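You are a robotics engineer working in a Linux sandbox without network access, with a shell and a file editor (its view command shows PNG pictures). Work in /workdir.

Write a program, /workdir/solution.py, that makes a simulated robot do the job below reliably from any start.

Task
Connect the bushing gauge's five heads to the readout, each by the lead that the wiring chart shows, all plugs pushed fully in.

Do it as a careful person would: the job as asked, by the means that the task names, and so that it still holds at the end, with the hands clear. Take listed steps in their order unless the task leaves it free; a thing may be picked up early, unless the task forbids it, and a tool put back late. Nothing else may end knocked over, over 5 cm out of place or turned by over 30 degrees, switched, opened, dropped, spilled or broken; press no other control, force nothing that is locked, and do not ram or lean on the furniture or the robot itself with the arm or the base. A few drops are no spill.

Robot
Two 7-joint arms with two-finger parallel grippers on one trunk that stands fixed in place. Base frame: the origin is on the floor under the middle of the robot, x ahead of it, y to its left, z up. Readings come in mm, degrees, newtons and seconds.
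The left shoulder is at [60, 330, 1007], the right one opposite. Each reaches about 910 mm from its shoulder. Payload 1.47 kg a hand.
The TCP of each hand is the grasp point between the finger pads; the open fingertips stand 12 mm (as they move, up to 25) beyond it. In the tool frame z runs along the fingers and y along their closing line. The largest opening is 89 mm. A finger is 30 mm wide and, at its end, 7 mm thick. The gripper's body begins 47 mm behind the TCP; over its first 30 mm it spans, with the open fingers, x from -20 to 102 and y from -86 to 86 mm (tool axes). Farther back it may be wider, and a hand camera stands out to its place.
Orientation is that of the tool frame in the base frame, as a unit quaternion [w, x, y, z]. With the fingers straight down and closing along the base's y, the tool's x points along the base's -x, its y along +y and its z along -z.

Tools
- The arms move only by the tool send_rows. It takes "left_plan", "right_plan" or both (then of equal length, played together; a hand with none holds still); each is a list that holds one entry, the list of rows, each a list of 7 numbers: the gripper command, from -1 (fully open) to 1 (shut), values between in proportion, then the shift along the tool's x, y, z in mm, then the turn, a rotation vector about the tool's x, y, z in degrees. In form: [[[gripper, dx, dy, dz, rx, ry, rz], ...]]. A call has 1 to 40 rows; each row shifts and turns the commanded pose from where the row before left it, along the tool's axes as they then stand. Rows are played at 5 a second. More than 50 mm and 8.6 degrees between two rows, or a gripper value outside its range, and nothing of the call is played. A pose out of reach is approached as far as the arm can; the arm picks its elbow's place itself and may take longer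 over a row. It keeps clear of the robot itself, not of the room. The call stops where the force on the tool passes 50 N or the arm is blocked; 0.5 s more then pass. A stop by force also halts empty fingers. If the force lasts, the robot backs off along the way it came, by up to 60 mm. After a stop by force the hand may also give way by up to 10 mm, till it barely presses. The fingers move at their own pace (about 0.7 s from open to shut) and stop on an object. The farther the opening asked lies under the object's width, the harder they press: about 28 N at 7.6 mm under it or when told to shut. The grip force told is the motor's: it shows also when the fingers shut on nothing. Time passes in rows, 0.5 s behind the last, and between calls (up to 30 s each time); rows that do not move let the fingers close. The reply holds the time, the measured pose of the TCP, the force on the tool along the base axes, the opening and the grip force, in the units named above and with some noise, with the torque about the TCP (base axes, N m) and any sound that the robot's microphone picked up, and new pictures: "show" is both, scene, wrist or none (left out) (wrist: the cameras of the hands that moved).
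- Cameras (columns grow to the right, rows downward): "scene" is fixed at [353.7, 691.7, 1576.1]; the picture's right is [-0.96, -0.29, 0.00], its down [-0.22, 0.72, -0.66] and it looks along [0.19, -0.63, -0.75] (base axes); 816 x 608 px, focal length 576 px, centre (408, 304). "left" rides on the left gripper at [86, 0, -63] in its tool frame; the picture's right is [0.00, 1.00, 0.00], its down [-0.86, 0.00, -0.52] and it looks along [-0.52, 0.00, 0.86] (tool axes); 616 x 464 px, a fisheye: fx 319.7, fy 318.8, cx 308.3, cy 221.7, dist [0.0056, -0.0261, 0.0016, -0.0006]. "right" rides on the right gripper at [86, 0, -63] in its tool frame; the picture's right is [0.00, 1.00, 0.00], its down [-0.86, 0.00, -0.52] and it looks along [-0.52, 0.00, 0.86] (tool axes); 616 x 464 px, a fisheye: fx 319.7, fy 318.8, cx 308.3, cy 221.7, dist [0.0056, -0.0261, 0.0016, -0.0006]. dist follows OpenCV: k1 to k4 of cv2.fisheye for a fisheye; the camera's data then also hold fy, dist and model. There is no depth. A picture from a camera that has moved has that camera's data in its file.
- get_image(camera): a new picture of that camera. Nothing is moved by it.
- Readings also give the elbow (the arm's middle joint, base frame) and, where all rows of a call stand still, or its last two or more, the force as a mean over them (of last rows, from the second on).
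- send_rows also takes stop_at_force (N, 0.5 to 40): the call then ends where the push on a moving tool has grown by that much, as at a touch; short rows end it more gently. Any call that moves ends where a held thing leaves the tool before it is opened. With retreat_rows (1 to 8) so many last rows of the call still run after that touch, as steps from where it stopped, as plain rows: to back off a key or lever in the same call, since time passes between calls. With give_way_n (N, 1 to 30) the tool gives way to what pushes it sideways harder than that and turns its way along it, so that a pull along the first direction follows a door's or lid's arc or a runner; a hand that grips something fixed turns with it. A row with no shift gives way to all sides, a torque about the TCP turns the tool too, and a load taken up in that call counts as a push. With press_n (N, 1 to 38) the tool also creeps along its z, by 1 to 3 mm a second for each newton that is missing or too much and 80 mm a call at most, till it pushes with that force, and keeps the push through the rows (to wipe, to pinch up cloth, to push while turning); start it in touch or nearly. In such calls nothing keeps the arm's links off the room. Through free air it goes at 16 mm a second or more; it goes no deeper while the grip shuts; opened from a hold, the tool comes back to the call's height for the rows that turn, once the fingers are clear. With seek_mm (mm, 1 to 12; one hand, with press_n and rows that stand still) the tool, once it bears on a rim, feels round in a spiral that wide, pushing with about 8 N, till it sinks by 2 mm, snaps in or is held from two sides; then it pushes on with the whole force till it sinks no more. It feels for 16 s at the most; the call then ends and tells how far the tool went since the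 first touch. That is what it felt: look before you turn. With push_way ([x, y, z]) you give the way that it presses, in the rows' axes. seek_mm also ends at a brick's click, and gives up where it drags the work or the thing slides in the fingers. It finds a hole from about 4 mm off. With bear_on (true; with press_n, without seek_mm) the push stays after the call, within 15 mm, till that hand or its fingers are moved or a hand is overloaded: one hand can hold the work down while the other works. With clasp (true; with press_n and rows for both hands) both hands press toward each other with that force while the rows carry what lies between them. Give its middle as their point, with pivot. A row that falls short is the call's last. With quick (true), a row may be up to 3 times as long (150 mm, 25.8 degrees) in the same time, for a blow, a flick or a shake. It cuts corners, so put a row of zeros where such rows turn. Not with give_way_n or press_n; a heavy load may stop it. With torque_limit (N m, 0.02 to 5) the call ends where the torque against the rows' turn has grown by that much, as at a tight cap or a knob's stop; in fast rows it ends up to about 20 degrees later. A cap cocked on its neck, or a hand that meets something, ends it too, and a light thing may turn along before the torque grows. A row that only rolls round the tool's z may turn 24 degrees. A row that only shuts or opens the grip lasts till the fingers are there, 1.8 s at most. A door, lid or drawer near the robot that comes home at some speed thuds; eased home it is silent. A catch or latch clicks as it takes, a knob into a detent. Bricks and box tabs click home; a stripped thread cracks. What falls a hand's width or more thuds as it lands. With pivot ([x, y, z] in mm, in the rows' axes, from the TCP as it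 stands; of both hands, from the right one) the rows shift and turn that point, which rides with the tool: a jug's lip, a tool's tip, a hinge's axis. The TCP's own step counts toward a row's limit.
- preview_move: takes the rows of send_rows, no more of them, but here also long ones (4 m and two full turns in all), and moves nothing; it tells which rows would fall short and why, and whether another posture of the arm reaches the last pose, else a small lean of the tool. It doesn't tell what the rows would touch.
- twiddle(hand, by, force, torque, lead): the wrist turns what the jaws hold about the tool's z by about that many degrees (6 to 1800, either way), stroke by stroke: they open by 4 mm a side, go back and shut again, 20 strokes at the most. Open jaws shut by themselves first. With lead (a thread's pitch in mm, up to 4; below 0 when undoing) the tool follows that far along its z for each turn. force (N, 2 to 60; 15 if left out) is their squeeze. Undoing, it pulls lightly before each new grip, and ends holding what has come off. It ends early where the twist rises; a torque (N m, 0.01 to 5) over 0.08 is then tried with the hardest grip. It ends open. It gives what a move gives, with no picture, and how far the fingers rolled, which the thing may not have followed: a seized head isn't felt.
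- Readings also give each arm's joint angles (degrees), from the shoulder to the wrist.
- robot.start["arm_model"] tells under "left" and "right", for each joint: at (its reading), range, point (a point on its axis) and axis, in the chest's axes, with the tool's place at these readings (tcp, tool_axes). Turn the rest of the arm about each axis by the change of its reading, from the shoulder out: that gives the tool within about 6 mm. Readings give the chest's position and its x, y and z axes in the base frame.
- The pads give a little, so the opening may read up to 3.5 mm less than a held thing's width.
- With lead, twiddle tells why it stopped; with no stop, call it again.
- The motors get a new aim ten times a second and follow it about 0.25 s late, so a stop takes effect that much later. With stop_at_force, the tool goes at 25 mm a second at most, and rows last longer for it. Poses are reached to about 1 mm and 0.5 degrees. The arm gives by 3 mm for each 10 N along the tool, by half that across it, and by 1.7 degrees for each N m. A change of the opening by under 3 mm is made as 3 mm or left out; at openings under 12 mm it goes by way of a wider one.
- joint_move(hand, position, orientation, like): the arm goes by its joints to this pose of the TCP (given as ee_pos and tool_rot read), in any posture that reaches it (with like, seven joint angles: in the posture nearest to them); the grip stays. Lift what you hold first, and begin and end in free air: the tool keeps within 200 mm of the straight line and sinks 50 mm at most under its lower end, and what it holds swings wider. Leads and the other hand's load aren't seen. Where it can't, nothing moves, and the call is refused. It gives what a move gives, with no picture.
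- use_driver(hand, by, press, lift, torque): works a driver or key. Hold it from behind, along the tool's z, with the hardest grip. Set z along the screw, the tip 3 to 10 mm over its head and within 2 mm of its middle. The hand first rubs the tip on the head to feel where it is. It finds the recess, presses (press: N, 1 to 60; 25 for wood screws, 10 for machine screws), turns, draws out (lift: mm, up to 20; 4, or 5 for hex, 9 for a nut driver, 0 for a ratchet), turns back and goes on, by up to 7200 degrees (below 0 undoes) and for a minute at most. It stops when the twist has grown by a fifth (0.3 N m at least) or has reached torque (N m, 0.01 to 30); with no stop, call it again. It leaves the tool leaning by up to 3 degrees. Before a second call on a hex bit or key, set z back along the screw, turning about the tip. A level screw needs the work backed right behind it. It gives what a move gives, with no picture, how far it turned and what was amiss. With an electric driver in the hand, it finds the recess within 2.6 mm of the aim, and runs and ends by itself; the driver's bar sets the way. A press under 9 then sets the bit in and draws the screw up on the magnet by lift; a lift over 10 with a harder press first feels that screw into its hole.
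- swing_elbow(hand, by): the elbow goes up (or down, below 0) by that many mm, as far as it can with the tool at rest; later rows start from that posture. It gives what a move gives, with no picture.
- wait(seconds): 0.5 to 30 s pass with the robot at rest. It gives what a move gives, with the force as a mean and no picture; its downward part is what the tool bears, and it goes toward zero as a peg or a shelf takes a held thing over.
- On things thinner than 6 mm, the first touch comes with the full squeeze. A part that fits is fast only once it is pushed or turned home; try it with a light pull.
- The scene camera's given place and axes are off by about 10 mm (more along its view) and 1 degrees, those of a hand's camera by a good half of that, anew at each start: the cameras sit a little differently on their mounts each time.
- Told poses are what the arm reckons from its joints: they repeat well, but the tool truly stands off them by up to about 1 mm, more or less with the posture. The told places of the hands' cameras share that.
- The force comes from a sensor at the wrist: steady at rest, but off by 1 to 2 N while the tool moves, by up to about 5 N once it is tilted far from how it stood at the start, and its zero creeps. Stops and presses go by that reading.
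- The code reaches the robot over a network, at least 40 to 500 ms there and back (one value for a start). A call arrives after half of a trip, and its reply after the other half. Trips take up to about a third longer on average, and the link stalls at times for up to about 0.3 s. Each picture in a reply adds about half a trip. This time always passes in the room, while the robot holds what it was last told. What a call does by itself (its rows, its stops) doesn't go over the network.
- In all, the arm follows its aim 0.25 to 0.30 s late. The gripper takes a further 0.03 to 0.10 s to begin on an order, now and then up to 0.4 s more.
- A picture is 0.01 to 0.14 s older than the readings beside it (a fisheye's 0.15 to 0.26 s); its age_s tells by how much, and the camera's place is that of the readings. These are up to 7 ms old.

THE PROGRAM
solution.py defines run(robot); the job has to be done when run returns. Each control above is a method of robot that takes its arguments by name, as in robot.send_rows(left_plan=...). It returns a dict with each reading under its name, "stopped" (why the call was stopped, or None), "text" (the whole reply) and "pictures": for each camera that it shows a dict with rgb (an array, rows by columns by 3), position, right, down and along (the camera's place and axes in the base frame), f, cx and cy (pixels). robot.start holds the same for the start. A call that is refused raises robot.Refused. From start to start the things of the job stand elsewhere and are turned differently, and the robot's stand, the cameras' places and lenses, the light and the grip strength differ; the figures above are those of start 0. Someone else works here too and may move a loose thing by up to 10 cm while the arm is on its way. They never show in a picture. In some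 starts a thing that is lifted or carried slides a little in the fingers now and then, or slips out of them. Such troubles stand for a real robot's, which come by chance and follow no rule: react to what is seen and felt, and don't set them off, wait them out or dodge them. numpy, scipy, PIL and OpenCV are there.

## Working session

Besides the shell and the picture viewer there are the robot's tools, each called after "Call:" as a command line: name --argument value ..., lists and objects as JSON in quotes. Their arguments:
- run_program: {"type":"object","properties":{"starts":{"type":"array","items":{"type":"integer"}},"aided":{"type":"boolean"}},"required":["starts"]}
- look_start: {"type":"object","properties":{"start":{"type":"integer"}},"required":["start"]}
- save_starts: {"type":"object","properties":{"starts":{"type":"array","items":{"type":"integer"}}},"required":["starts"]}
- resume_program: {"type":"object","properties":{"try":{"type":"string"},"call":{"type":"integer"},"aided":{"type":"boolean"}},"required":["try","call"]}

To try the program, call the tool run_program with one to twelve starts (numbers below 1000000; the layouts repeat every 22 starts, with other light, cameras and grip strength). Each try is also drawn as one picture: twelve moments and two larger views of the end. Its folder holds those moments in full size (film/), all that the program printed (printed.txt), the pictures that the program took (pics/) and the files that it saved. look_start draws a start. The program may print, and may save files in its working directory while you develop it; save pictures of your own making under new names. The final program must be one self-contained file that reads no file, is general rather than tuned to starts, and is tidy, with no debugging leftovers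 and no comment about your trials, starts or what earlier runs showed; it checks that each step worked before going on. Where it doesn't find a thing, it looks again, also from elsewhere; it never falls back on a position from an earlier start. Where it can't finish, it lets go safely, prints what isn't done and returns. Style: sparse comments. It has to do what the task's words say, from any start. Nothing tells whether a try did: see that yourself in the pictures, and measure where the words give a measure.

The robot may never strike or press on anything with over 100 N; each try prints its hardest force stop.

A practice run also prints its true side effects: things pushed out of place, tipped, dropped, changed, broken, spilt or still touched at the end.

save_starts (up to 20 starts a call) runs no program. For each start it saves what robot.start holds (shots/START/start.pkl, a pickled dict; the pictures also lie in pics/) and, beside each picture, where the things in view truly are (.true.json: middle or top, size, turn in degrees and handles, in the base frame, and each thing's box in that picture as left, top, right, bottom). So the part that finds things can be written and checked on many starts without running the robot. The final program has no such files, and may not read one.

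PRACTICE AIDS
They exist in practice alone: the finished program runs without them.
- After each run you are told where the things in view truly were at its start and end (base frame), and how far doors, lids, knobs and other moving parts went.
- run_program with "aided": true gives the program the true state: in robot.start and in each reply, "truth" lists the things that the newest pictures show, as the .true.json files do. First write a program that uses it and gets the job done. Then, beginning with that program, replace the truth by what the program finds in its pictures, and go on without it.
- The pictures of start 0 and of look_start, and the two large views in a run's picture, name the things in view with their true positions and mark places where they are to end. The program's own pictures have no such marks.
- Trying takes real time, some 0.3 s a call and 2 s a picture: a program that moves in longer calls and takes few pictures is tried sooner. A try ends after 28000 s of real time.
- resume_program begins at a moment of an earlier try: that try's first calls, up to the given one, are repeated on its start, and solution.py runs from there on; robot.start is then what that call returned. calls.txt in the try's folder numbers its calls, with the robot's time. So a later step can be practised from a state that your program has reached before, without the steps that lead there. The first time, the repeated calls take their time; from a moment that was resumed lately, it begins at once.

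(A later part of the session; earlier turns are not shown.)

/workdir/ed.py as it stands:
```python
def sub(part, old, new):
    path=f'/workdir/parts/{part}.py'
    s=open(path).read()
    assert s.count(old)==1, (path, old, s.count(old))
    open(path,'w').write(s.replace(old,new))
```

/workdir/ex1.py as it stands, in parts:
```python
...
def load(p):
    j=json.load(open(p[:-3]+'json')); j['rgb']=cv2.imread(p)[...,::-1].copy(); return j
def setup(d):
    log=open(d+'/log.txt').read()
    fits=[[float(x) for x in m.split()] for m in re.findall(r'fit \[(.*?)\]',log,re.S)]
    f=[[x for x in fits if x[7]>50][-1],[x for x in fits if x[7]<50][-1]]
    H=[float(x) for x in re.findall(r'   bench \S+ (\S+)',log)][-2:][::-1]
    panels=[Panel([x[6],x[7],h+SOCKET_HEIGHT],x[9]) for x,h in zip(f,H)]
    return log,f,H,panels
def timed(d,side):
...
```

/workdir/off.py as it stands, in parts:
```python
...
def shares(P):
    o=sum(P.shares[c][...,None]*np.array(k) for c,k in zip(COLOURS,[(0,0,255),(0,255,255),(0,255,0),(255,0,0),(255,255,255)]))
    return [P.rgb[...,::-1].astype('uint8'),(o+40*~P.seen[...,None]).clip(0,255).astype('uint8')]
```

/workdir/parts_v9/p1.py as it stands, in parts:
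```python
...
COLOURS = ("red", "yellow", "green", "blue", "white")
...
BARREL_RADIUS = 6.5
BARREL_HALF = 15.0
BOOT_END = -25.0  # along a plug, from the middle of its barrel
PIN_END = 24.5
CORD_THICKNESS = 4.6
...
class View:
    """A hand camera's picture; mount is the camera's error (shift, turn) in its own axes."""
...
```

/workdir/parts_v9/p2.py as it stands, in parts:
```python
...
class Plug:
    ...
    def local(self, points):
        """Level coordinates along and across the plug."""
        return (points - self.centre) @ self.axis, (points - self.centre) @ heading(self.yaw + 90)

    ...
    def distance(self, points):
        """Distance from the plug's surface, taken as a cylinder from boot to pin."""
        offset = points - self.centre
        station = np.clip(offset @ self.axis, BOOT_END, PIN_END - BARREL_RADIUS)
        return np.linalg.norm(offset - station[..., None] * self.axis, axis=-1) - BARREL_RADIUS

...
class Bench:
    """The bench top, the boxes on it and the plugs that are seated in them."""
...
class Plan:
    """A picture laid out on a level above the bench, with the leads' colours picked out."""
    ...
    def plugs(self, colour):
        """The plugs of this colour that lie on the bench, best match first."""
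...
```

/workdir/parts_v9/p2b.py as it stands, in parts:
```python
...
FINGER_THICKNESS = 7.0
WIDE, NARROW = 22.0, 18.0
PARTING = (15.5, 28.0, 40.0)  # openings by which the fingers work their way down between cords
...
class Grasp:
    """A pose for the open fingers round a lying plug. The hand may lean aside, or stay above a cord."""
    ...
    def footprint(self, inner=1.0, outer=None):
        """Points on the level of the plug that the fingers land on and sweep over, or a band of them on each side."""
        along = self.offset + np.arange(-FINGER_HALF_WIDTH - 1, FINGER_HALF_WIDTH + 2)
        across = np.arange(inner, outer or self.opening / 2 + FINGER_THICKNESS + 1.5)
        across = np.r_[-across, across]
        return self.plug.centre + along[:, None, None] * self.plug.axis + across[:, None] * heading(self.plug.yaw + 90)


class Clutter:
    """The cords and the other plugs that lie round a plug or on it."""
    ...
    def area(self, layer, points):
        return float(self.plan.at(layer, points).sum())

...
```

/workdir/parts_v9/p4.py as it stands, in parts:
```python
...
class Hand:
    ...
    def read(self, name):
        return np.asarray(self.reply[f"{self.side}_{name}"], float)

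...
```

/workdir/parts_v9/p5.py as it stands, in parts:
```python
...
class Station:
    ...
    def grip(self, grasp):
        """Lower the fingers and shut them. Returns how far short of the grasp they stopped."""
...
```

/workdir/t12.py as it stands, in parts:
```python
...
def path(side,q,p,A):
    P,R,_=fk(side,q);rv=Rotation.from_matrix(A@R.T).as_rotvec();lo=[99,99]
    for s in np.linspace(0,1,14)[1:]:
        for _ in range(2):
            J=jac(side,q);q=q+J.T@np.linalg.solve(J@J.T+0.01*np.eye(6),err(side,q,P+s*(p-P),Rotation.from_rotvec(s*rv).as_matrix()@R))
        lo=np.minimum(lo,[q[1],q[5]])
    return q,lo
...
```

View /workdir/v/a.png

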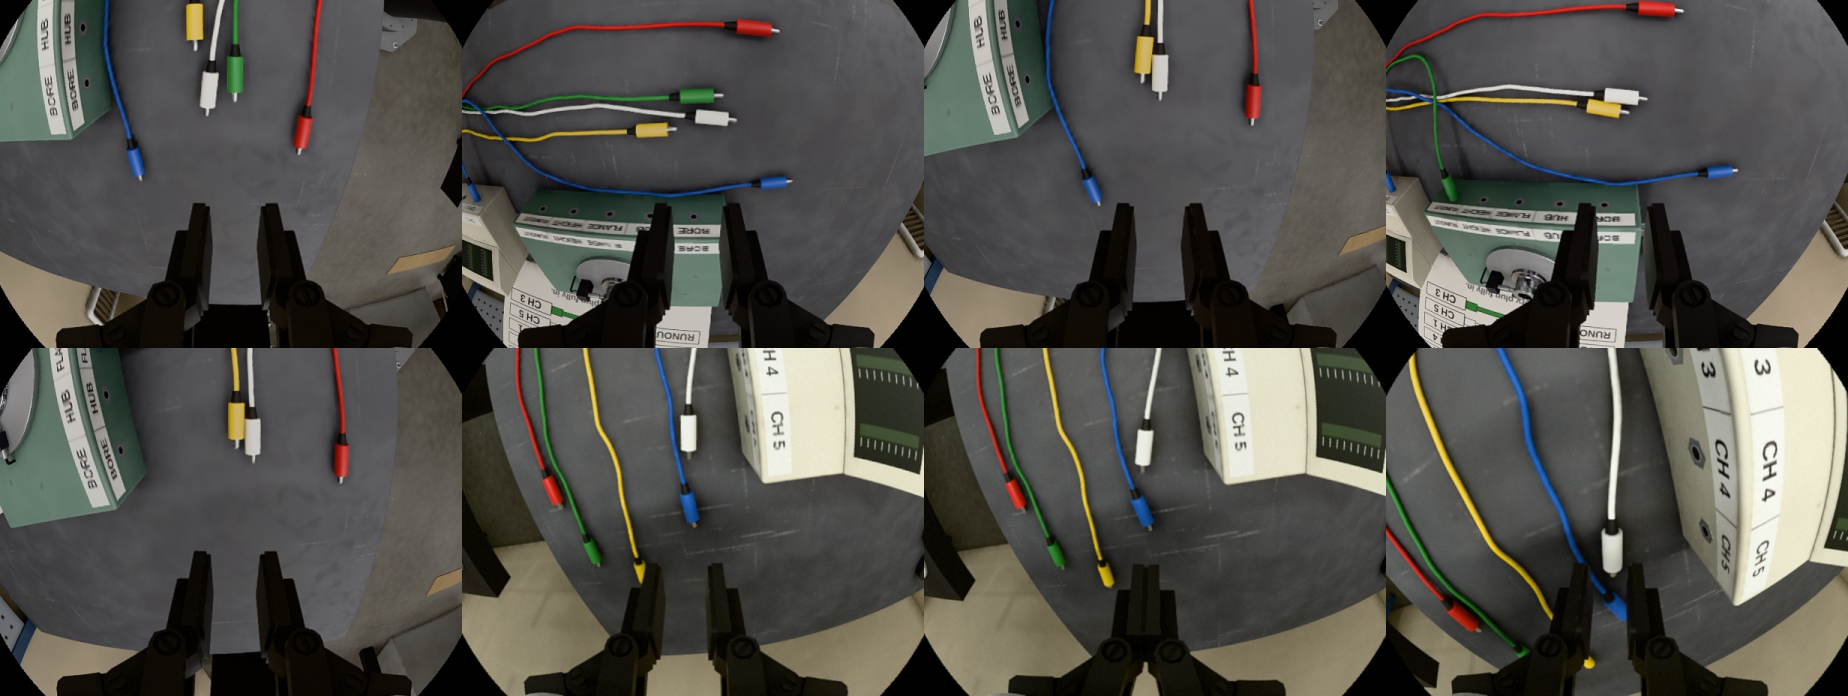

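```bash
cd /workdir && cat > /tmp/e.py <<'EOF'
from ed import sub
sub('p5', """        self.grip(grasp)
        if not 0.8 < hand.read("opening") < 11:
            self.misses.append(grasp.plug.centre)
            raise""", """        self.pinched.append(grasp.plug.centre)
        self.grip(grasp)
        if not 0.8 < hand.read("opening") < 11:
            raise""")
sub('p5', "self.misses = []  # places where a pinch of a cord has failed", "self.pinched = []  # places where a pinch of a cord has been tried")
sub('p5', "bench, self.misses)", "bench, self.pinched)")
sub('p2b', "end, bench, misses):", "end, bench, tried):")
sub('p2b', "np.linalg.norm(point - miss) < 25 for miss in misses)", "np.linalg.norm(point - place) < 25 for place in tried)")
EOF
python /tmp/e.py && ./mk && grep -n "misses" parts/p*.py
```

```text
(no output)
```

Call:
run_program --starts '[123]'

```text
start 123: the program ran to its end; ended at 757 s after 307 calls; force stops 0; side effects: none; picture: runs/047_start123/film.png
truly, at the start (base frame, mm): yellow lead middle [603.0, -36.0, 743.0]; yellow plug middle [609.0, 259.0, 746.0], turned -179.0 degrees; yellow plug middle [596.0, -330.0, 746.0], turned -1.0 degrees; red lead middle [494.0, 121.0, 743.0]; red plug middle [516.0, 415.0, 746.0], turned 63.0 degrees; red plug middle [473.0, -173.0, 746.0], turned -2.0 degrees; blue lead middle [648.0, 87.0, 743.0]; blue plug middle [681.0, 380.0, 746.0], turned -6.0 degrees; blue plug middle [614.0, -206.0, 746.0], turned 173.0 degrees; white lead middle [584.0, 120.0, 743.0]; white plug middle [601.0, 413.0, 746.0], turned 175.0 degrees; white plug middle [573.0, -172.0, 746.0], turned 6.0 degrees; green lead middle [553.0, 10.0, 744.0]; green plug middle [573.0, 301.0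, 746.0], turned 3.0 degrees; green plug middle [547.0, -277.0, 746.0], turned -164.0 degrees
truly, at the end (base frame, mm): yellow lead middle [567.0, 86.0, 759.0]; yellow plug middle [675.0, 300.0, 780.0], turned -90.0 degrees; yellow plug middle [675.0, -65.0, 780.0], turned 93.0 degrees; red lead middle [562.0, 52.0, 760.0]; red plug middle [675.0, 255.0, 780.0], turned -91.0 degrees; red plug middle [675.0, -155.0, 780.0], turned 94.0 degrees; blue lead middle [616.0, 93.0, 756.0]; blue plug middle [675.0, 210.0, 780.0], turned -90.0 degrees; blue plug middle [675.0, -20.0, 780.0], turned 76.0 degrees; white lead middle [557.0, -5.0, 755.0]; white plug middle [675.0, 165.0, 780.0], turned -92.0 degrees; white plug middle [675.0, -200.0, 780.0], turned 96.0 degrees; green lead middle [534.0, -16.0, 756.0]; green plug middle [675.0, 120.0, 780.0], turned 85.0 degrees; green plug middle [675.0, -110.0, 780.0], turned -81.0 degrees; master bushing middle [778.0, 210.0, 831.0], turned -90.0 degrees
All five leads are connected.
```

```bash
cd /workdir && python check.py runs/047_start123 | sed 's/ i:[a-z]-\?[01]\.[0-9]\?//g' | cut -c1-260
```

```text
##### runs/047_start123
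r-blue 94.6 (615,-206,264) c2.3 o-8.0 l0.0 r4.6 regrip ft12.1
r-white 173.5 (574,-172,276) ft10.3
r-red 224.2 (475,-173,266) ft9.9
g-green 277.7 (576,302,93) c33.5 o-20 l0.0 r4.6 [tug green [576. 302. 747.] [579. 262. 747.] 96 [-23.   0.  -0.] [  5. -45.  -0.]] short4.0/w3.1 i:gNone
r-yellow 324.9 (596,-330,269) ft10.1
g-green 382.2 (560,259,96) ft8.4
g-white 435.2 (592,315,86) c14.2 o19 l0.0 r0.0 regrip ft9.6
g-blue 505.4 (672,425,96) regrip ft8.0
g-yellow 578.8 (606,295,82) ft7.3
g-red 628.8 (510,342,90) ft8.1
r-green 682.2 (546,-336,275) ft10.7
```

```bash
cd /workdir && cat > /tmp/e.py <<'EOF'
from ed import sub
sub('p2b', """        cost += 0.5 * clutter.area(clutter.plugs, grasp.footprint())
""", "")
sub('p2b', """        cords = clutter.area(clutter.cords, grasp.footprint())
""", """        landing = grasp.footprint()
        cords = clutter.area(clutter.cords, landing)
""")
sub('p2b', """            grasp = Grasp(plug, offset, grasp.lean, opening, CORD_THICKNESS)
        options.append((cost, grasp))
""", """            cost += 0.03 * clutter.area(clutter.plugs, landing)
            grasp = Grasp(plug, offset, grasp.lean, opening, CORD_THICKNESS)
            landing = grasp.footprint(outer=PARTING[0] / 2 + FINGER_THICKNESS + 1)
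        options.append((cost + 0.5 * clutter.area(clutter.plugs, landing), grasp))
""")
EOF
python /tmp/e.py && ./mk && sed -n '/^def choose_grasp/,/^def choose_roll/p' parts/p2b.py
```

```text
def choose_grasp(clutter, plug, bench):
    """The best way to take hold of a lying plug, or None."""
    options = []
    for offset, opening in itertools.product((GRIP_OFFSET, -4, -12, 0, -16, 5, -20, 10, 15, 19), (WIDE, NARROW)):
        grasp = least_lean(plug, offset, opening, bench, 10 if opening == WIDE else 22.5)
        if grasp is None:
            continue
        cost = 0.1 * abs(offset - GRIP_OFFSET) + 0.005 * grasp.lean ** 2 + 0.1 * (WIDE - opening)
        # a cord on the barrel's flank can be wiped aside, one across its top hardly
        cost += 0.04 * clutter.area(clutter.cords, grasp.footprint(0.5, BARREL_RADIUS + 1))
        cost += 0.7 * clutter.area(clutter.cords, grasp.footprint(0.5, 2))
        landing = grasp.footprint()
        cords = clutter.area(clutter.cords, landing)
        if cords > 6:
            if abs(grasp.lean) > 10:
                continue
            cost += 2 + 0.002 * cords
            cost += 0.03 * clutter.area(clutter.plugs, landing)
            grasp = Grasp(plug, offset, grasp.lean, opening, CORD_THICKNESS)
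            landing = grasp.footprint(outer=PARTING[0] / 2 + FINGER_THICKNESS + 1)
        options.append((cost + 0.5 * clutter.area(clutter.plugs, landing), grasp))
    cost, grasp = min(options, key=lambda option: option[0], default=(np.inf, None))
    if grasp: dbg('   grasp', plug.centre.round(1), round(plug.yaw), 'cost', round(cost, 1), 'off', grasp.offset, 'lean', grasp.lean, grasp.opening, grasp.raised)  #DBG
    return grasp if cost < 15 else None


def choose_roll(plug, bench):
```

Call:
run_program --starts '[123,128,130]'

```text
start 123: the program ran to its end; ended at 743 s after 300 calls; force stops 0; side effects: none; picture: runs/048_start123/film.png
truly, at the start (base frame, mm): yellow lead middle [603.0, -36.0, 743.0]; yellow plug middle [609.0, 259.0, 746.0], turned -179.0 degrees; yellow plug middle [596.0, -330.0, 746.0], turned -1.0 degrees; red lead middle [494.0, 121.0, 743.0]; red plug middle [516.0, 415.0, 746.0], turned 63.0 degrees; red plug middle [473.0, -173.0, 746.0], turned -2.0 degrees; blue lead middle [648.0, 87.0, 743.0]; blue plug middle [681.0, 380.0, 746.0], turned -6.0 degrees; blue plug middle [614.0, -206.0, 746.0], turned 173.0 degrees; white lead middle [584.0, 120.0, 743.0]; white plug middle [601.0, 413.0, 746.0], turned 175.0 degrees; white plug middle [573.0, -172.0, 746.0], turned 6.0 degrees; green lead middle [553.0, 10.0, 744.0]; green plug middle [573.0, 301.0, 746.0], turned 3.0 degrees; green plug middle [547.0, -277.0, 746.0], turned -164.0 degrees
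truly, at the end (base frame, mm): yellow lead middle [566.0, 91.0, 754.0]; yellow plug middle [675.0, 300.0, 780.0], turned 90.0 degrees; yellow plug middle [675.0, -65.0, 780.0], turned 79.0 degrees; red lead middle [565.0, 58.0, 758.0]; red plug middle [675.0, 255.0, 780.0], turned -85.0 degrees; red plug middle [675.0, -155.0, 780.0], turned 94.0 degrees; blue lead middle [570.0, 105.0, 759.0]; blue plug middle [675.0, 210.0, 780.0], turned -90.0 degrees; blue plug middle [675.0, -20.0, 780.0], turned 109.0 degrees; white lead middle [573.0, 9.0, 755.0]; white plug middle [675.0, 165.0, 780.0], turned -97.0 degrees; white plug middle [675.0, -200.0, 780.0], turned 94.0 degrees; green lead middle [532.0, -12.0, 755.0]; green plug middle [675.0, 120.0, 780.0], turned 81.0 degrees; green plug middle [675.0, -110.0, 780.0], turned -118.0 degrees; master bushing middle [778.0, 210.0, 831.0], turned -90.0 degrees
All five leads are connected.

start 128: the program ran to its end; ended at 816 s after 331 calls; force stops 0; side effects: none; picture: runs/048_start128/film.png
truly, at the start (base frame, mm): yellow lead middle [586.0, -64.0, 743.0]; yellow plug middle [598.0, 229.0, 746.0], turned 156.0 degrees; yellow plug middle [582.0, -357.0, 746.0], turned -170.0 degrees; red lead middle [485.0, -86.0, 743.0]; red plug middle [483.0, 208.0, 746.0], turned 67.0 degrees; red plug middle [487.0, -381.0, 746.0], turned 2.0 degrees; blue lead middle [611.0, -155.0, 743.0]; blue plug middle [653.0, 136.0, 746.0], turned -1.0 degrees; blue plug middle [563.0, -445.0, 746.0], turned 178.0 degrees; white lead middle [599.0, 60.0, 744.0]; white plug middle [675.0, 341.0, 746.0], turned 172.0 degrees; white plug middle [544.0, -221.0, 746.0], turned 5.0 degrees; green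 lead middle [550.0, -43.0, 743.0]; green plug middle [537.0, 251.0, 746.0], turned -178.0 degrees; green plug middle [563.0, -337.0, 746.0], turned 2.0 degrees
truly, at the end (base frame, mm): yellow lead middle [578.0, -21.0, 757.0]; yellow plug middle [675.0, 200.0, 780.0], turned -88.0 degrees; yellow plug middle [675.0, -165.0, 780.0], turned -92.0 degrees; red lead middle [560.0, -53.0, 758.0]; red plug middle [675.0, 155.0, 780.0], turned -85.0 degrees; red plug middle [675.0, -255.0, 780.0], turned -95.0 degrees; blue lead middle [575.0, -66.0, 759.0]; blue plug middle [675.0, 110.0, 780.0], turned -93.0 degrees; blue plug middle [675.0, -120.0, 780.0], turned 85.0 degrees; white lead middle [557.0, -105.0, 757.0]; white plug middle [675.0, 65.0, 780.0], turned 109.0 degrees; white plug middle [675.0, -300.0, 780.0], turned -91.0 degrees; green lead middle [545.0, -98.0, 759.0]; green plug middle [675.0, 20.0, 780.0], turned -93.0 degrees; green plug middle [675.0, -210.0, 780.0], turned 91.0 degrees; master bushing middle [778.0, 110.0, 831.0], turned -90.0 degrees
Trying again: the fingers missed the green cord.
Trying again: the fingers missed the green cord.
All five leads are connected.

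start 130: the program ran to its end; ended at 853 s after 330 calls; force stops 0; side effects: none; picture: runs/048_start130/film.png
truly, at the start (base frame, mm): yellow lead middle [576.0, -56.0, 743.0]; yellow plug middle [534.0, 234.0, 746.0], turned 0.0 degrees; yellow plug middle [617.0, -348.0, 746.0], turned -171.0 degrees; red lead middle [442.0, 57.0, 743.0]; red plug middle [447.0, 352.0, 746.0], turned 66.0 degrees; red plug middle [438.0, -237.0, 746.0], turned 1.0 degrees; blue lead middle [558.0, -117.0, 744.0]; blue plug middle [625.0, 168.0, 746.0], turned -20.0 degrees; blue plug middle [521.0, -408.0, 746.0], turned 173.0 degrees; white lead middle [505.0, 76.0, 743.0]; white plug middle [492.0, 370.0, 746.0], turned -178.0 degrees; white plug middle [520.0, -219.0, 746.0], turned 3.0 degrees; green lead middle [578.0, 52.0, 744.0]; green plug middle [594.0, 337.0, 746.0], turned 174.0 degrees; green plug middle [558.0, -226.0, 747.0], turned 11.0 degrees
truly, at the end (base frame, mm): yellow lead middle [589.0, 27.0, 754.0]; yellow plug middle [625.0, 250.0, 780.0], turned 88.0 degrees; yellow plug middle [625.0, -115.0, 780.0], turned -94.0 degrees; red lead middle [511.0, 1.0, 759.0]; red plug middle [625.0, 205.0, 780.0], turned -81.0 degrees; red plug middle [625.0, -205.0, 780.0], turned 97.0 degrees; blue lead middle [512.0, -6.0, 757.0]; blue plug middle [625.0, 160.0, 780.0], turned 92.0 degrees; blue plug middle [625.0, -70.0, 780.0], turned 89.0 degrees; white lead middle [505.0, -57.0, 758.0]; white plug middle [625.0, 115.0, 780.0], turned -85.0 degrees; white plug middle [625.0, -250.0, 780.0], turned -90.0 degrees; green lead middle [513.0, -5.0, 757.0]; green plug middle [625.0, 70.0, 780.0], turned 94.0 degrees; green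 plug middle [625.0, -160.0, 780.0], turned -90.0 degrees; master bushing middle [728.0, 160.0, 831.0], turned -90.0 degrees
Trying again: the grip on the blue plug is not firm.
All five leads are connected.
```

```bash
cd /workdir && python check.py runs/048_start* | sed 's/ i:[a-z]-\?[01]\.[0-9]\?//g' | cut -c1-230
```

```text
##### runs/048_start123
r-blue 94.0 (615,-206,263) c2.3 o-8.0 l0.0 r4.6 regrip ft13.0
r-white 172.5 (573,-172,276) ft10.1
r-red 223.5 (474,-173,266) ft10.2
g-green 275.9 (575,302,93) c15.3 o19 l0.0 r4.6 [tug green [575. 302. 747.] [578. 265. 747.] 96 [-23.   0.  -0.] [  5. -45.  -0.]] short4.0/w6.7 i:gNone
r-yellow 323.9 (596,-330,269) ft10.7
g-green 379.3 (559,260,94) ft7.4
g-yellow 432.9 (620,289,76) ft9.5
g-white 482.1 (590,314,88) shed ft8.8
g-blue 541.8 (672,433,96) regrip ft8.3
g-red 614.6 (510,347,89) ft8.1
r-green 668.3 (547,-330,276) ft9.9
##### runs/048_start128
g-blue 93.7 ROLL (634,137,89) c2.5 o-8.0 l-7.5 r4.6 regrip ft7.6
g-red 190.6 (483,209,90) ft8.6
g-white 244.7 (676,347,75) ft8.3
r-green 305.4 (562,-337,270) c29.6 o-20 l0.0 r4.6 [tug green [ 562. -337.  747.] [ 552. -224.  747.] -84 [13.  0.  0.] [-5. 45.  0.]] short3.4/w0.0 [FAILED the fingers missed the green cord] i:gNone
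r-green 340.6 (562,-337,270) c28.5 o-20 l0.0 r4.6 [tug green [ 562. -337.  747.] [ 564. -300.  747.] -84 [3. 0. 0.] [-5. 50.  0.]] short5.2/w0.8 [FAILED the fingers missed the green cord] i:gNone
r-green 375.6 (568,-340,274) c13.5 o19 l0.0 r4.6 regrip ft11.4
g-green 451.5 (530,199,85) ft9.3
r-yellow 509.1 (594,-354,288) c3.0 o-4 l0.0 r4.6 regrip ft10.9
r-white 584.4 (538,-330,277) ft10.6
r-red 636.9 (486,-340,276) ft10.3
g-yellow 688.8 (596,244,93) ft7.1
r-blue 739.8 (569,-392,272) ft8.6
##### runs/048_start130
g-blue 99.1 ROLL ROLL (596,160,67) c4.2 o15 l-17.5 r0.0 regrip short3.5/w12.8 [FAILED the grip on the blue plug is not firm] i:bNone
g-blue 193.3 (558,197,88) c2.3 o-8.0 l0.0 r4.6 regrip ft7.8
g-green 271.2 (593,340,84) ft8.6
r-yellow 332.7 (617,-350,279) ft7.4
g-yellow 389.2 (535,224,91) ft7.1
r-green 444.4 (540,-252,250) c2.6 o-8.0 l0.0 r4.6 regrip ft7.4
g-white 520.3 (491,371,93) ft6.7
r-red 585.3 (437,-239,269) ft5.9
r-white 643.9 (514,-264,269) c2.4 o-8.0 l0.0 r4.6 regrip ft6.0
g-red 717.8 (442,281,87) ft6.5
r-blue 774.3 (519,-351,264) ft5.5
```

```bash
cd /workdir && cat > /tmp/s.py <<'EOF'
import sys; sys.path.insert(0,'.')
from ex1 import *
ims=[]
for d,k,t0,c,xy in (('runs/048_start123',0,275.9,'green',(575,302)),('runs/048_start128',1,305.4,'green',(562,-337))):
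    log,f,H,panels=setup(d)
    bench=Bench(panels,H[k],{})
    p=[p for p in timed(d,('left','right')[k]) if t0<p[0] and abs(p[2][2]-952)<4][0][1]
    v=View(load(p),np.array(f[k][:6]))
    plan=Plan(v,bench,np.array([*xy,746.]),0,300,300,0.8)
    plug=min(plan.plugs(c),key=lambda q:np.linalg.norm(q.centre[:2]-xy)); cl=Clutter(plan,plug)
    print([(q.colour,np.round(plug.local(q.centre),1),round(q.yaw-plug.yaw)) for kk in COLOURS for q in plan.plugs(kk)])
    for off in (-20,-8,5,19):
        g=Grasp(plug,off,0,NARROW)
        print(off,[round(cl.area(*a)) for a in ((cl.cords,g.footprint(0.5,7.5)),(cl.cords,g.footprint(0.5,2)),(cl.cords,g.footprint()),(cl.plugs,g.footprint()),(cl.plugs,g.footprint(outer=15.75)))])
    s=slice(187-80,187+80)
    m=np.dstack([cl.cords*255,cl.plugs*255,plan.shares[c]*255])
    ims.append(np.hstack([plan.rgb[s,s,::-1],m[s,s]]))
cv2.imwrite('v/a.png',cv2.resize(np.hstack(ims).astype(np.uint8),None,fx=2.5,fy=2.5,interpolation=0))
EOF
python /tmp/s.py
```

```text
[('red', array([50.4, 62.6]), -4), ('yellow', array([-44.3, -31.7]), -1), ('green', array([0., 0.]), 0), ('blue', array([  80.7, -100.9]), 2), ('white', array([ 12.4, -21.2]), -7)]
-20 [0, 0, 68, 74, 43]
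-8 [0, 0, 64, 122, 67]
5 [0, 0, 74, 121, 55]
19 [0, 0, 62, 65, 16]Traceback (most recent call last):
  File "/tmp/s.py", line 7, in <module>
    p=[p for p in timed(d,('left','right')[k]) if t0<p[0] and abs(p[2][2]-952)<4][0][1]
      ~~~~~~~~~~~~~~~~~~~~~~~~~~~~~~~~~~~~~~~~~~~~~~~~~~~~~~~~~~~~~~~~~~~~~~~~~~~^^^
IndexError: list index out of range
```

View /workdir/v/a.png

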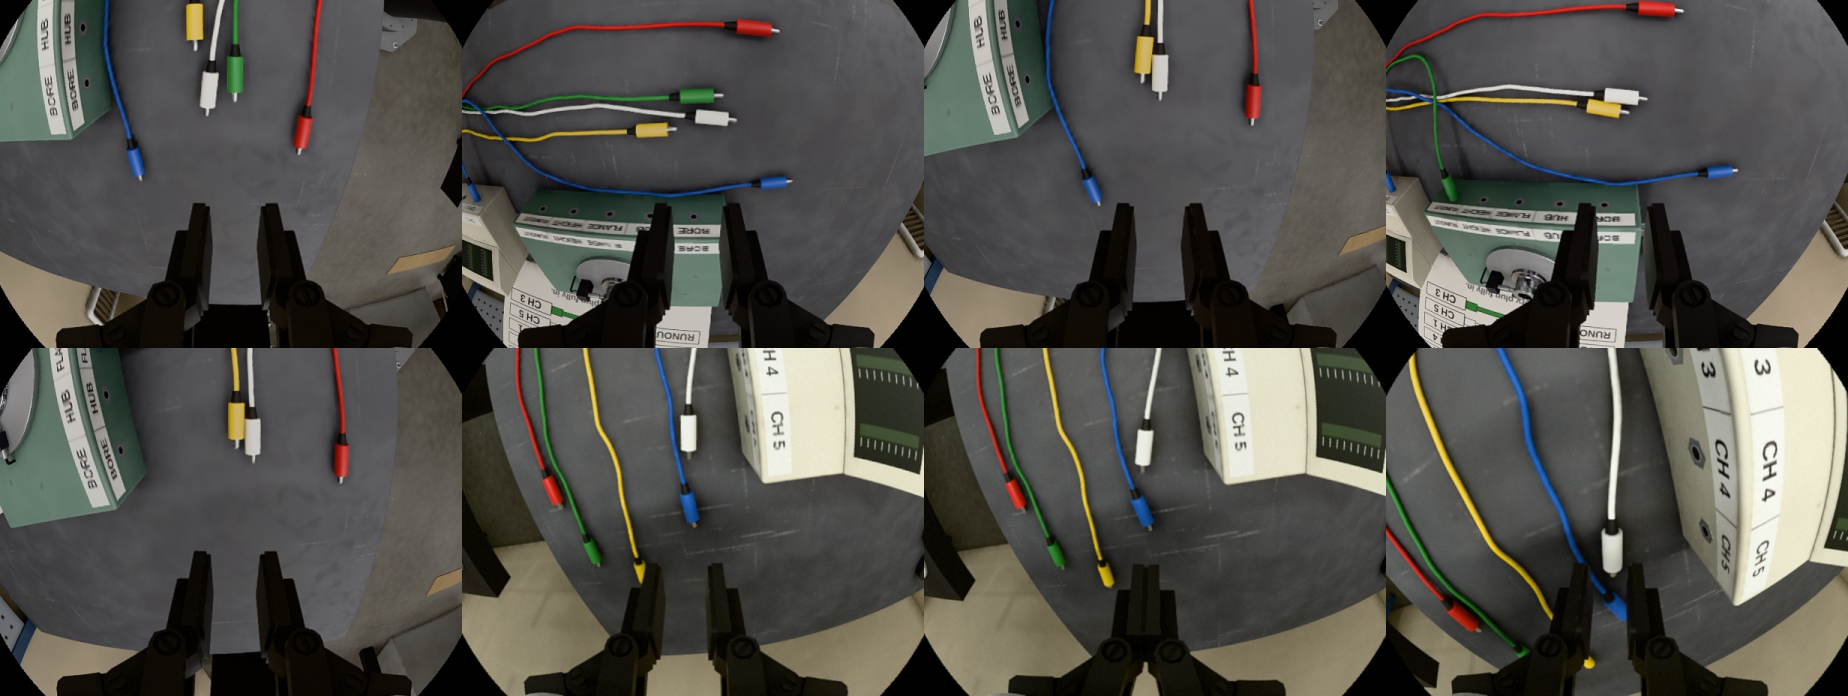

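```bash
cd /workdir && cat > /tmp/e.py <<'EOF'
from ed import sub
sub('p2b', """                    self.plugs |= other.distance(plan.points) < 0
""", """                    self.plugs |= other.covers(plan.points)
""")
sub('p2', """    def outline(self, eye""", '''    def covers(self, points):
        """Which points lie under the boot, the barrel or the pin."""
        along, across = self.local(points)
        radius = np.where(np.abs(along) < BARREL_HALF, BARREL_RADIUS, 3.5)
        return (along > BOOT_END) & (along < PIN_END) & (np.abs(across) < radius)

    def outline(self, eye''')
EOF
python /tmp/e.py && ./mk && sed -i 's/abs(p\[2\]\[2\]-952)<4/abs(p[2][2]-952)<8 and np.linalg.norm(p[2][:2]-xy)<60/; s/if t0<p\[0\] and/if t0-5<p[0] and/' /tmp/s.py && sed -i 's/^    s=slice/    lib.dbg=print; choose_grasp(cl,plug,bench); lib.dbg=lambda *a:None\n    s=slice/' /tmp/s.py && python /tmp/s.py; grep -A12 "== readout green 305" runs/048_start128/log.txt | cut -c1-170 | head -14
```

```text
[('red', array([50.4, 62.6]), -4), ('yellow', array([-44.3, -31.7]), -1), ('green', array([0., 0.]), 0), ('blue', array([  80.7, -100.9]), 2), ('white', array([ 12.4, -21.2]), -7)]
-20 [0, 0, 68, 20, 3]
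-8 [0, 0, 64, 63, 23]
5 [0, 0, 74, 93, 28]
19 [0, 0, 62, 61, 16]
   grasp [575.3 302.1 746.7] 93 cost 6.1 off -20 lean 0.0 18.0 4.6
== readout green 305.4 try 1 missing set()
      mv r 309.5 [ 561.9 -388.1  889. ] [-0.3  0.5  0.1] [ 0.  -0.3 -0.8] 21.7 -79.4  
      green [([562.4, -337.3], np.float64(95.6), 0.12, 0.2), ([561.9, -337.1], np.float64(-89.9), 0.03, 1.06)]
      red [([486.8, -344.0], np.float64(90.0), 0.13, 0.0), ([486.9, -343.7], np.float64(-89.8), 0.02, 1.36)]
      yellow [([582.1, -356.5], np.float64(100.3), 0.14, 0.0), ([582.0, -356.0], np.float64(-79.4), 0.04, 1.1)]
      green [([562.4, -337.3], np.float64(95.6), 0.12, 0.2), ([561.9, -337.1], np.float64(-89.9), 0.03, 1.06)]
      blue [([557.2, -412.4], np.float64(77.2), 0.14, 0.0), ([557.5, -411.3], np.float64(-103.0), 0.03, 1.02)]
      white [([534.2, -290.7], np.float64(97.5), 0.14, 0.0), ([534.2, -290.5], np.float64(-82.4), 0.04, 0.14)]
   grasp [ 561.9 -337.1  747. ] 270 cost 29.6 off -20 lean 0.0 18.0 4.6
      mv r 311.4 [ 561.6 -387.6  890.5] [ 0.8 -0.7 -0.5] [ 0.1 -0.5 -0.9] 21.7 -79.5  
      mv r 315.1 [ 587.9 -336.9  904. ] [-0.6  1.   0.6] [ 0.2 -0.5 -0.5] 21.7 -154.1  
   tug green [ 562. -337.  747.] [ 552. -224.  747.] -84 [13.  0.  0.] [-5. 45.  0.]
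      mv r 319.4 [ 552.5 -224.3  787.5] [-0.6 -0.1  0. ] [ 0.  -0.5 -0.5] 17.7 -58.5  Traceback (most recent call last):
  File "/tmp/s.py", line 7, in <module>
    p=[p for p in timed(d,('left','right')[k]) if t0-5<p[0] and abs(p[2][2]-952)<8 and np.linalg.norm(p[2][:2]-xy)<60][0][1]
      ~~~~~~~~~~~~~~~~~~~~~~~~~~~~~~~~~~~~~~~~~~~~~~~~~~~~~~~~~~~~~~~~~~~~~~~~~~~~~~~~~~~~~~~~~~~~~~~~~~~~~~~~~~~~~~~~^^^
IndexError: list index out of range
```

Call:
run_program --starts '[133,138,145,150]'

```text
start 133: the program ran to its end; ended at 752 s after 299 calls; force stops 0; side effects: none; picture: runs/049_start133/film.png
truly, at the start (base frame, mm): yellow lead middle [564.0, 23.0, 743.0]; yellow plug middle [606.0, 314.0, 746.0], turned 169.0 degrees; yellow plug middle [521.0, -268.0, 746.0], turned 7.0 degrees; red lead middle [450.0, 158.0, 743.0]; red plug middle [468.0, 452.0, 746.0], turned -7.0 degrees; red plug middle [434.0, -136.0, 746.0], turned 177.0 degrees; blue lead middle [568.0, 144.0, 743.0]; blue plug middle [559.0, 438.0, 746.0], turned 0.0 degrees; blue plug middle [566.0, -149.0, 746.0], turned 177.0 degrees; white lead middle [488.0, 23.0, 743.0]; white plug middle [523.0, 309.0, 746.0], turned -171.0 degrees; white plug middle [435.0, -262.0, 746.0], turned -9.0 degrees; green lead middle [477.0, 62.0, 743.0]; green plug middle [472.0, 354.0, 746.0], turned 176.0 degrees; green plug middle [482.0, -231.0, 746.0], turned -4.0 degrees; master bushing middle [728.0, 260.0, 831.0], turned -90.0 degrees
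truly, at the end (base frame, mm): yellow lead middle [506.0, 156.0, 756.0]; yellow plug middle [625.0, 350.0, 780.0], turned -89.0 degrees; yellow plug middle [625.0, -15.0, 780.0], turned -106.0 degrees; red lead middle [513.0, 100.0, 759.0]; red plug middle [625.0, 305.0, 780.0], turned -89.0 degrees; red plug middle [625.0, -105.0, 780.0], turned -93.0 degrees; blue lead middle [490.0, 183.0, 758.0]; blue plug middle [625.0, 260.0, 780.0], turned -90.0 degrees; blue plug middle [625.0, 30.0, 780.0], turned -92.0 degrees; white lead middle [500.0, 38.0, 758.0]; white plug middle [625.0, 215.0, 780.0], turned 99.0 degrees; white plug middle [625.0, -150.0, 780.0], turned 91.0 degrees; green lead middle [485.0, 70.0, 755.0]; green plug middle [625.0, 170.0, 780.0], turned -89.0 degrees; green plug middle [625.0, -60.0, 780.0], turned 138.0 degrees; master bushing middle [728.0, 260.0, 831.0], turned -90.0 degrees
All five leads are connected.

start 138: the program ran to its end; ended at 838 s after 327 calls; force stops 0; side effects: none; picture: runs/049_start138/film.png
truly, at the start (base frame, mm): yellow lead middle [591.0, 50.0, 743.0]; yellow plug middle [579.0, 340.0, 746.0], turned -175.0 degrees; yellow plug middle [606.0, -241.0, 746.0], turned 12.0 degrees; red lead middle [552.0, 189.0, 743.0]; red plug middle [530.0, 482.0, 746.0], turned -176.0 degrees; red plug middle [577.0, -105.0, 746.0], turned 6.0 degrees; blue lead middle [668.0, -18.0, 743.0]; blue plug middle [609.0, 265.0, 746.0], turned 28.0 degrees; blue plug middle [688.0, -312.0, 746.0], turned -177.0 degrees; white lead middle [653.0, 226.0, 743.0]; white plug middle [653.0, 521.0, 746.0], turned 180.0 degrees; white plug middle [656.0, -69.0, 746.0], turned 1.0 degrees;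 green lead middle [595.0, 44.0, 744.0]; green plug middle [476.0, 308.0, 746.0], turned -145.0 degrees; green plug middle [651.0, -242.0, 746.0], turned 10.0 degrees
truly, at the end (base frame, mm): yellow lead middle [569.0, 141.0, 754.0]; yellow plug middle [675.0, 350.0, 780.0], turned 79.0 degrees; yellow plug middle [675.0, -15.0, 780.0], turned -81.0 degrees; red lead middle [562.0, 102.0, 756.0]; red plug middle [675.0, 305.0, 780.0], turned -79.0 degrees; red plug middle [675.0, -105.0, 780.0], turned -93.0 degrees; blue lead middle [541.0, 102.0, 757.0]; blue plug middle [675.0, 260.0, 780.0], turned -87.0 degrees; blue plug middle [675.0, 30.0, 779.0], turned -94.0 degrees; white lead middle [569.0, 58.0, 760.0]; white plug middle [675.0, 215.0, 780.0], turned 92.0 degrees; white plug middle [675.0, -150.0, 780.0], turned -90.0 degrees; green lead middle [558.0, 36.0, 757.0]; green plug middle [675.0, 170.0, 780.0], turned 86.0 degrees; green plug middle [675.0, -60.0, 780.0], turned -85.0 degrees; master bushing middle [778.0, 260.0, 831.0], turned -90.0 degrees
Trying again: the white plug has moved.
All five leads are connected.

start 145: the program ran to its end; ended at 746 s after 288 calls; force stops 0; side effects: none; picture: runs/049_start145/film.png
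truly, at the start (base frame, mm): yellow lead middle [603.0, -36.0, 743.0]; yellow plug middle [609.0, 259.0, 746.0], turned -179.0 degrees; yellow plug middle [596.0, -330.0, 746.0], turned -1.0 degrees; red lead middle [494.0, 121.0, 743.0]; red plug middle [516.0, 415.0, 746.0], turned 63.0 degrees; red plug middle [473.0, -173.0, 746.0], turned -2.0 degrees; blue lead middle [648.0, 87.0, 743.0]; blue plug middle [681.0, 380.0, 746.0], turned -6.0 degrees; blue plug middle [614.0, -206.0, 746.0], turned 173.0 degrees; white lead middle [584.0, 120.0, 743.0]; white plug middle [601.0, 413.0, 746.0], turned 175.0 degrees; white plug middle [573.0, -172.0, 746.0], turned 6.0 degrees; green lead middle [553.0, 10.0, 744.0]; green plug middle [573.0, 301.0, 746.0], turned 3.0 degrees; green plug middle [547.0, -277.0, 746.0], turned -164.0 degrees; master bushing middle [778.0, 210.0, 831.0], turned -90.0 degrees
truly, at the end (base frame, mm): yellow lead middle [602.0, 66.0, 753.0]; yellow plug middle [675.0, 299.0, 780.0], turned 91.0 degrees; yellow plug middle [675.0, -65.0, 780.0], turned 98.0 degrees; red lead middle [573.0, 60.0, 757.0]; red plug middle [675.0, 255.0, 780.0], turned -86.0 degrees; red plug middle [675.0, -155.0, 780.0], turned 96.0 degrees; blue lead middle [615.0, 88.0, 758.0]; blue plug middle [675.0, 210.0, 780.0], turned -90.0 degrees; blue plug middle [675.0, -20.0, 780.0], turned -82.0 degrees; white lead middle [572.0, 18.0, 755.0]; white plug middle [675.0, 165.0, 780.0], turned -86.0 degrees; white plug middle [675.0, -200.0, 780.0], turned 99.0 degrees; green lead middle [531.0, -2.0, 755.0]; green plug middle [675.0, 120.0, 780.0], turned 76.0 degrees; green plug middle [675.0, -110.0, 780.0], turned -93.0 degrees; master bushing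 middle [778.0, 210.0, 831.0], turned -90.0 degrees
All five leads are connected.

start 150: the program ran to its end; ended at 830 s after 321 calls; force stops 0; side effects: none; picture: runs/049_start150/film.png
truly, at the start (base frame, mm): yellow lead middle [586.0, -64.0, 743.0]; yellow plug middle [598.0, 229.0, 746.0], turned 156.0 degrees; yellow plug middle [582.0, -357.0, 746.0], turned -170.0 degrees; red lead middle [485.0, -86.0, 743.0]; red plug middle [483.0, 208.0, 746.0], turned 67.0 degrees; red plug middle [487.0, -381.0, 746.0], turned 2.0 degrees; blue lead middle [611.0, -155.0, 743.0]; blue plug middle [653.0, 136.0, 746.0], turned -1.0 degrees; blue plug middle [563.0, -445.0, 746.0], turned 178.0 degrees; white lead middle [599.0, 60.0, 744.0]; white plug middle [675.0, 341.0, 746.0], turned 172.0 degrees; white plug middle [544.0, -221.0, 746.0], turned 5.0 degrees; green lead middle [550.0, -43.0, 743.0]; green plug middle [537.0, 251.0, 746.0], turned -178.0 degrees; green plug middle [563.0, -337.0, 746.0], turned 2.0 degrees; master bushing middle [778.0, 110.0, 831.0], turned -90.0 degrees
truly, at the end (base frame, mm): yellow lead middle [560.0, -6.0, 757.0]; yellow plug middle [675.0, 200.0, 780.0], turned -90.0 degrees; yellow plug middle [675.0, -165.0, 780.0], turned -88.0 degrees; red lead middle [564.0, -49.0, 759.0]; red plug middle [675.0, 155.0, 780.0], turned -90.0 degrees; red plug middle [675.0, -255.0, 780.0], turned -85.0 degrees; blue lead middle [562.0, -53.0, 759.0]; blue plug middle [675.0, 110.0, 780.0], turned -93.0 degrees; blue plug middle [675.0, -120.0, 780.0], turned 88.0 degrees; white lead middle [556.0, -101.0, 758.0]; white plug middle [675.0, 65.0, 780.0], turned 88.0 degrees; white plug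 middle [675.0, -300.0, 780.0], turned -90.0 degrees; green lead middle [538.0, -66.0, 756.0]; green plug middle [675.0, 20.0, 780.0], turned -115.0 degrees; green plug middle [675.0, -210.0, 780.0], turned 91.0 degrees; master bushing middle [778.0, 110.0, 831.0], turned -90.0 degrees
Trying again: the fingers missed the green plug.
All five leads are connected.
```

```bash
cd /workdir && python check.py runs/049_start* | sed 's/ i:[a-z]-\?[01]\.[0-9]\?//g' | cut -c1-230 | grep -E "#####|r4.6|FAIL|tug|again"
```

```text
##### runs/049_start133
r-red 148.8 (434,-138,267) c2.2 o-8.0 l0.0 r4.6 regrip ft6.4
g-white 464.9 (523,309,78) c5.1 o15 l0.0 r4.6 shed regrip ft7.8
g-green 550.0 (470,347,92) c2.3 o-8.0 l0.0 r4.6 regrip ft7.6
##### runs/049_start138
r-white 287.9 ROLL (605,-73,251) c2.8 o-4 l0.0 r4.6 regrip [close None] [FAILED the white plug has moved] i:wNone
r-blue 416.7 (641,-181,312) c3.8 o-4 l10.0 r4.6 short1.1/w12.6 regrip ft11.5 i:wNone
r-red 555.1 (564,-97,274) c2.2 o-8.0 l0.0 r4.6 regrip ft8.7 i:wNone
##### runs/049_start145
r-blue 98.1 (614,-206,264) c2.4 o-8.0 l0.0 r4.6 regrip ft7.4
g-green 288.8 (574,302,93) c8.4 o-20 l0.0 r4.6 regrip ft8.8
##### runs/049_start150
r-green 317.9 (560,-339,270) c6.4 o-20 l0.0 r4.6 short2.0/w0.0 [FAILED the fingers missed the green plug] i:gNone
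r-green 360.7 (562,-339,268) c8.6 o-20 l0.0 r4.6 short1.5/w11.8 regrip ft6.9
r-yellow 446.2 (586,-356,285) c2.7 o-8.0 l0.0 r4.6 regrip ft6.9
```

```bash
cd /workdir && ./mk -c && wc -l solution.py && awk 'length>120' solution.py | head && grep -n "dbg\|DBG\|open(" solution.py; md5sum solution.py; ls runs | tail -5
```

```text
1355 solution.py
2d6fd8f93d827404c6522de9414f79b6  solution.py
048_start130
049_start133
049_start138
049_start145
049_start150
```

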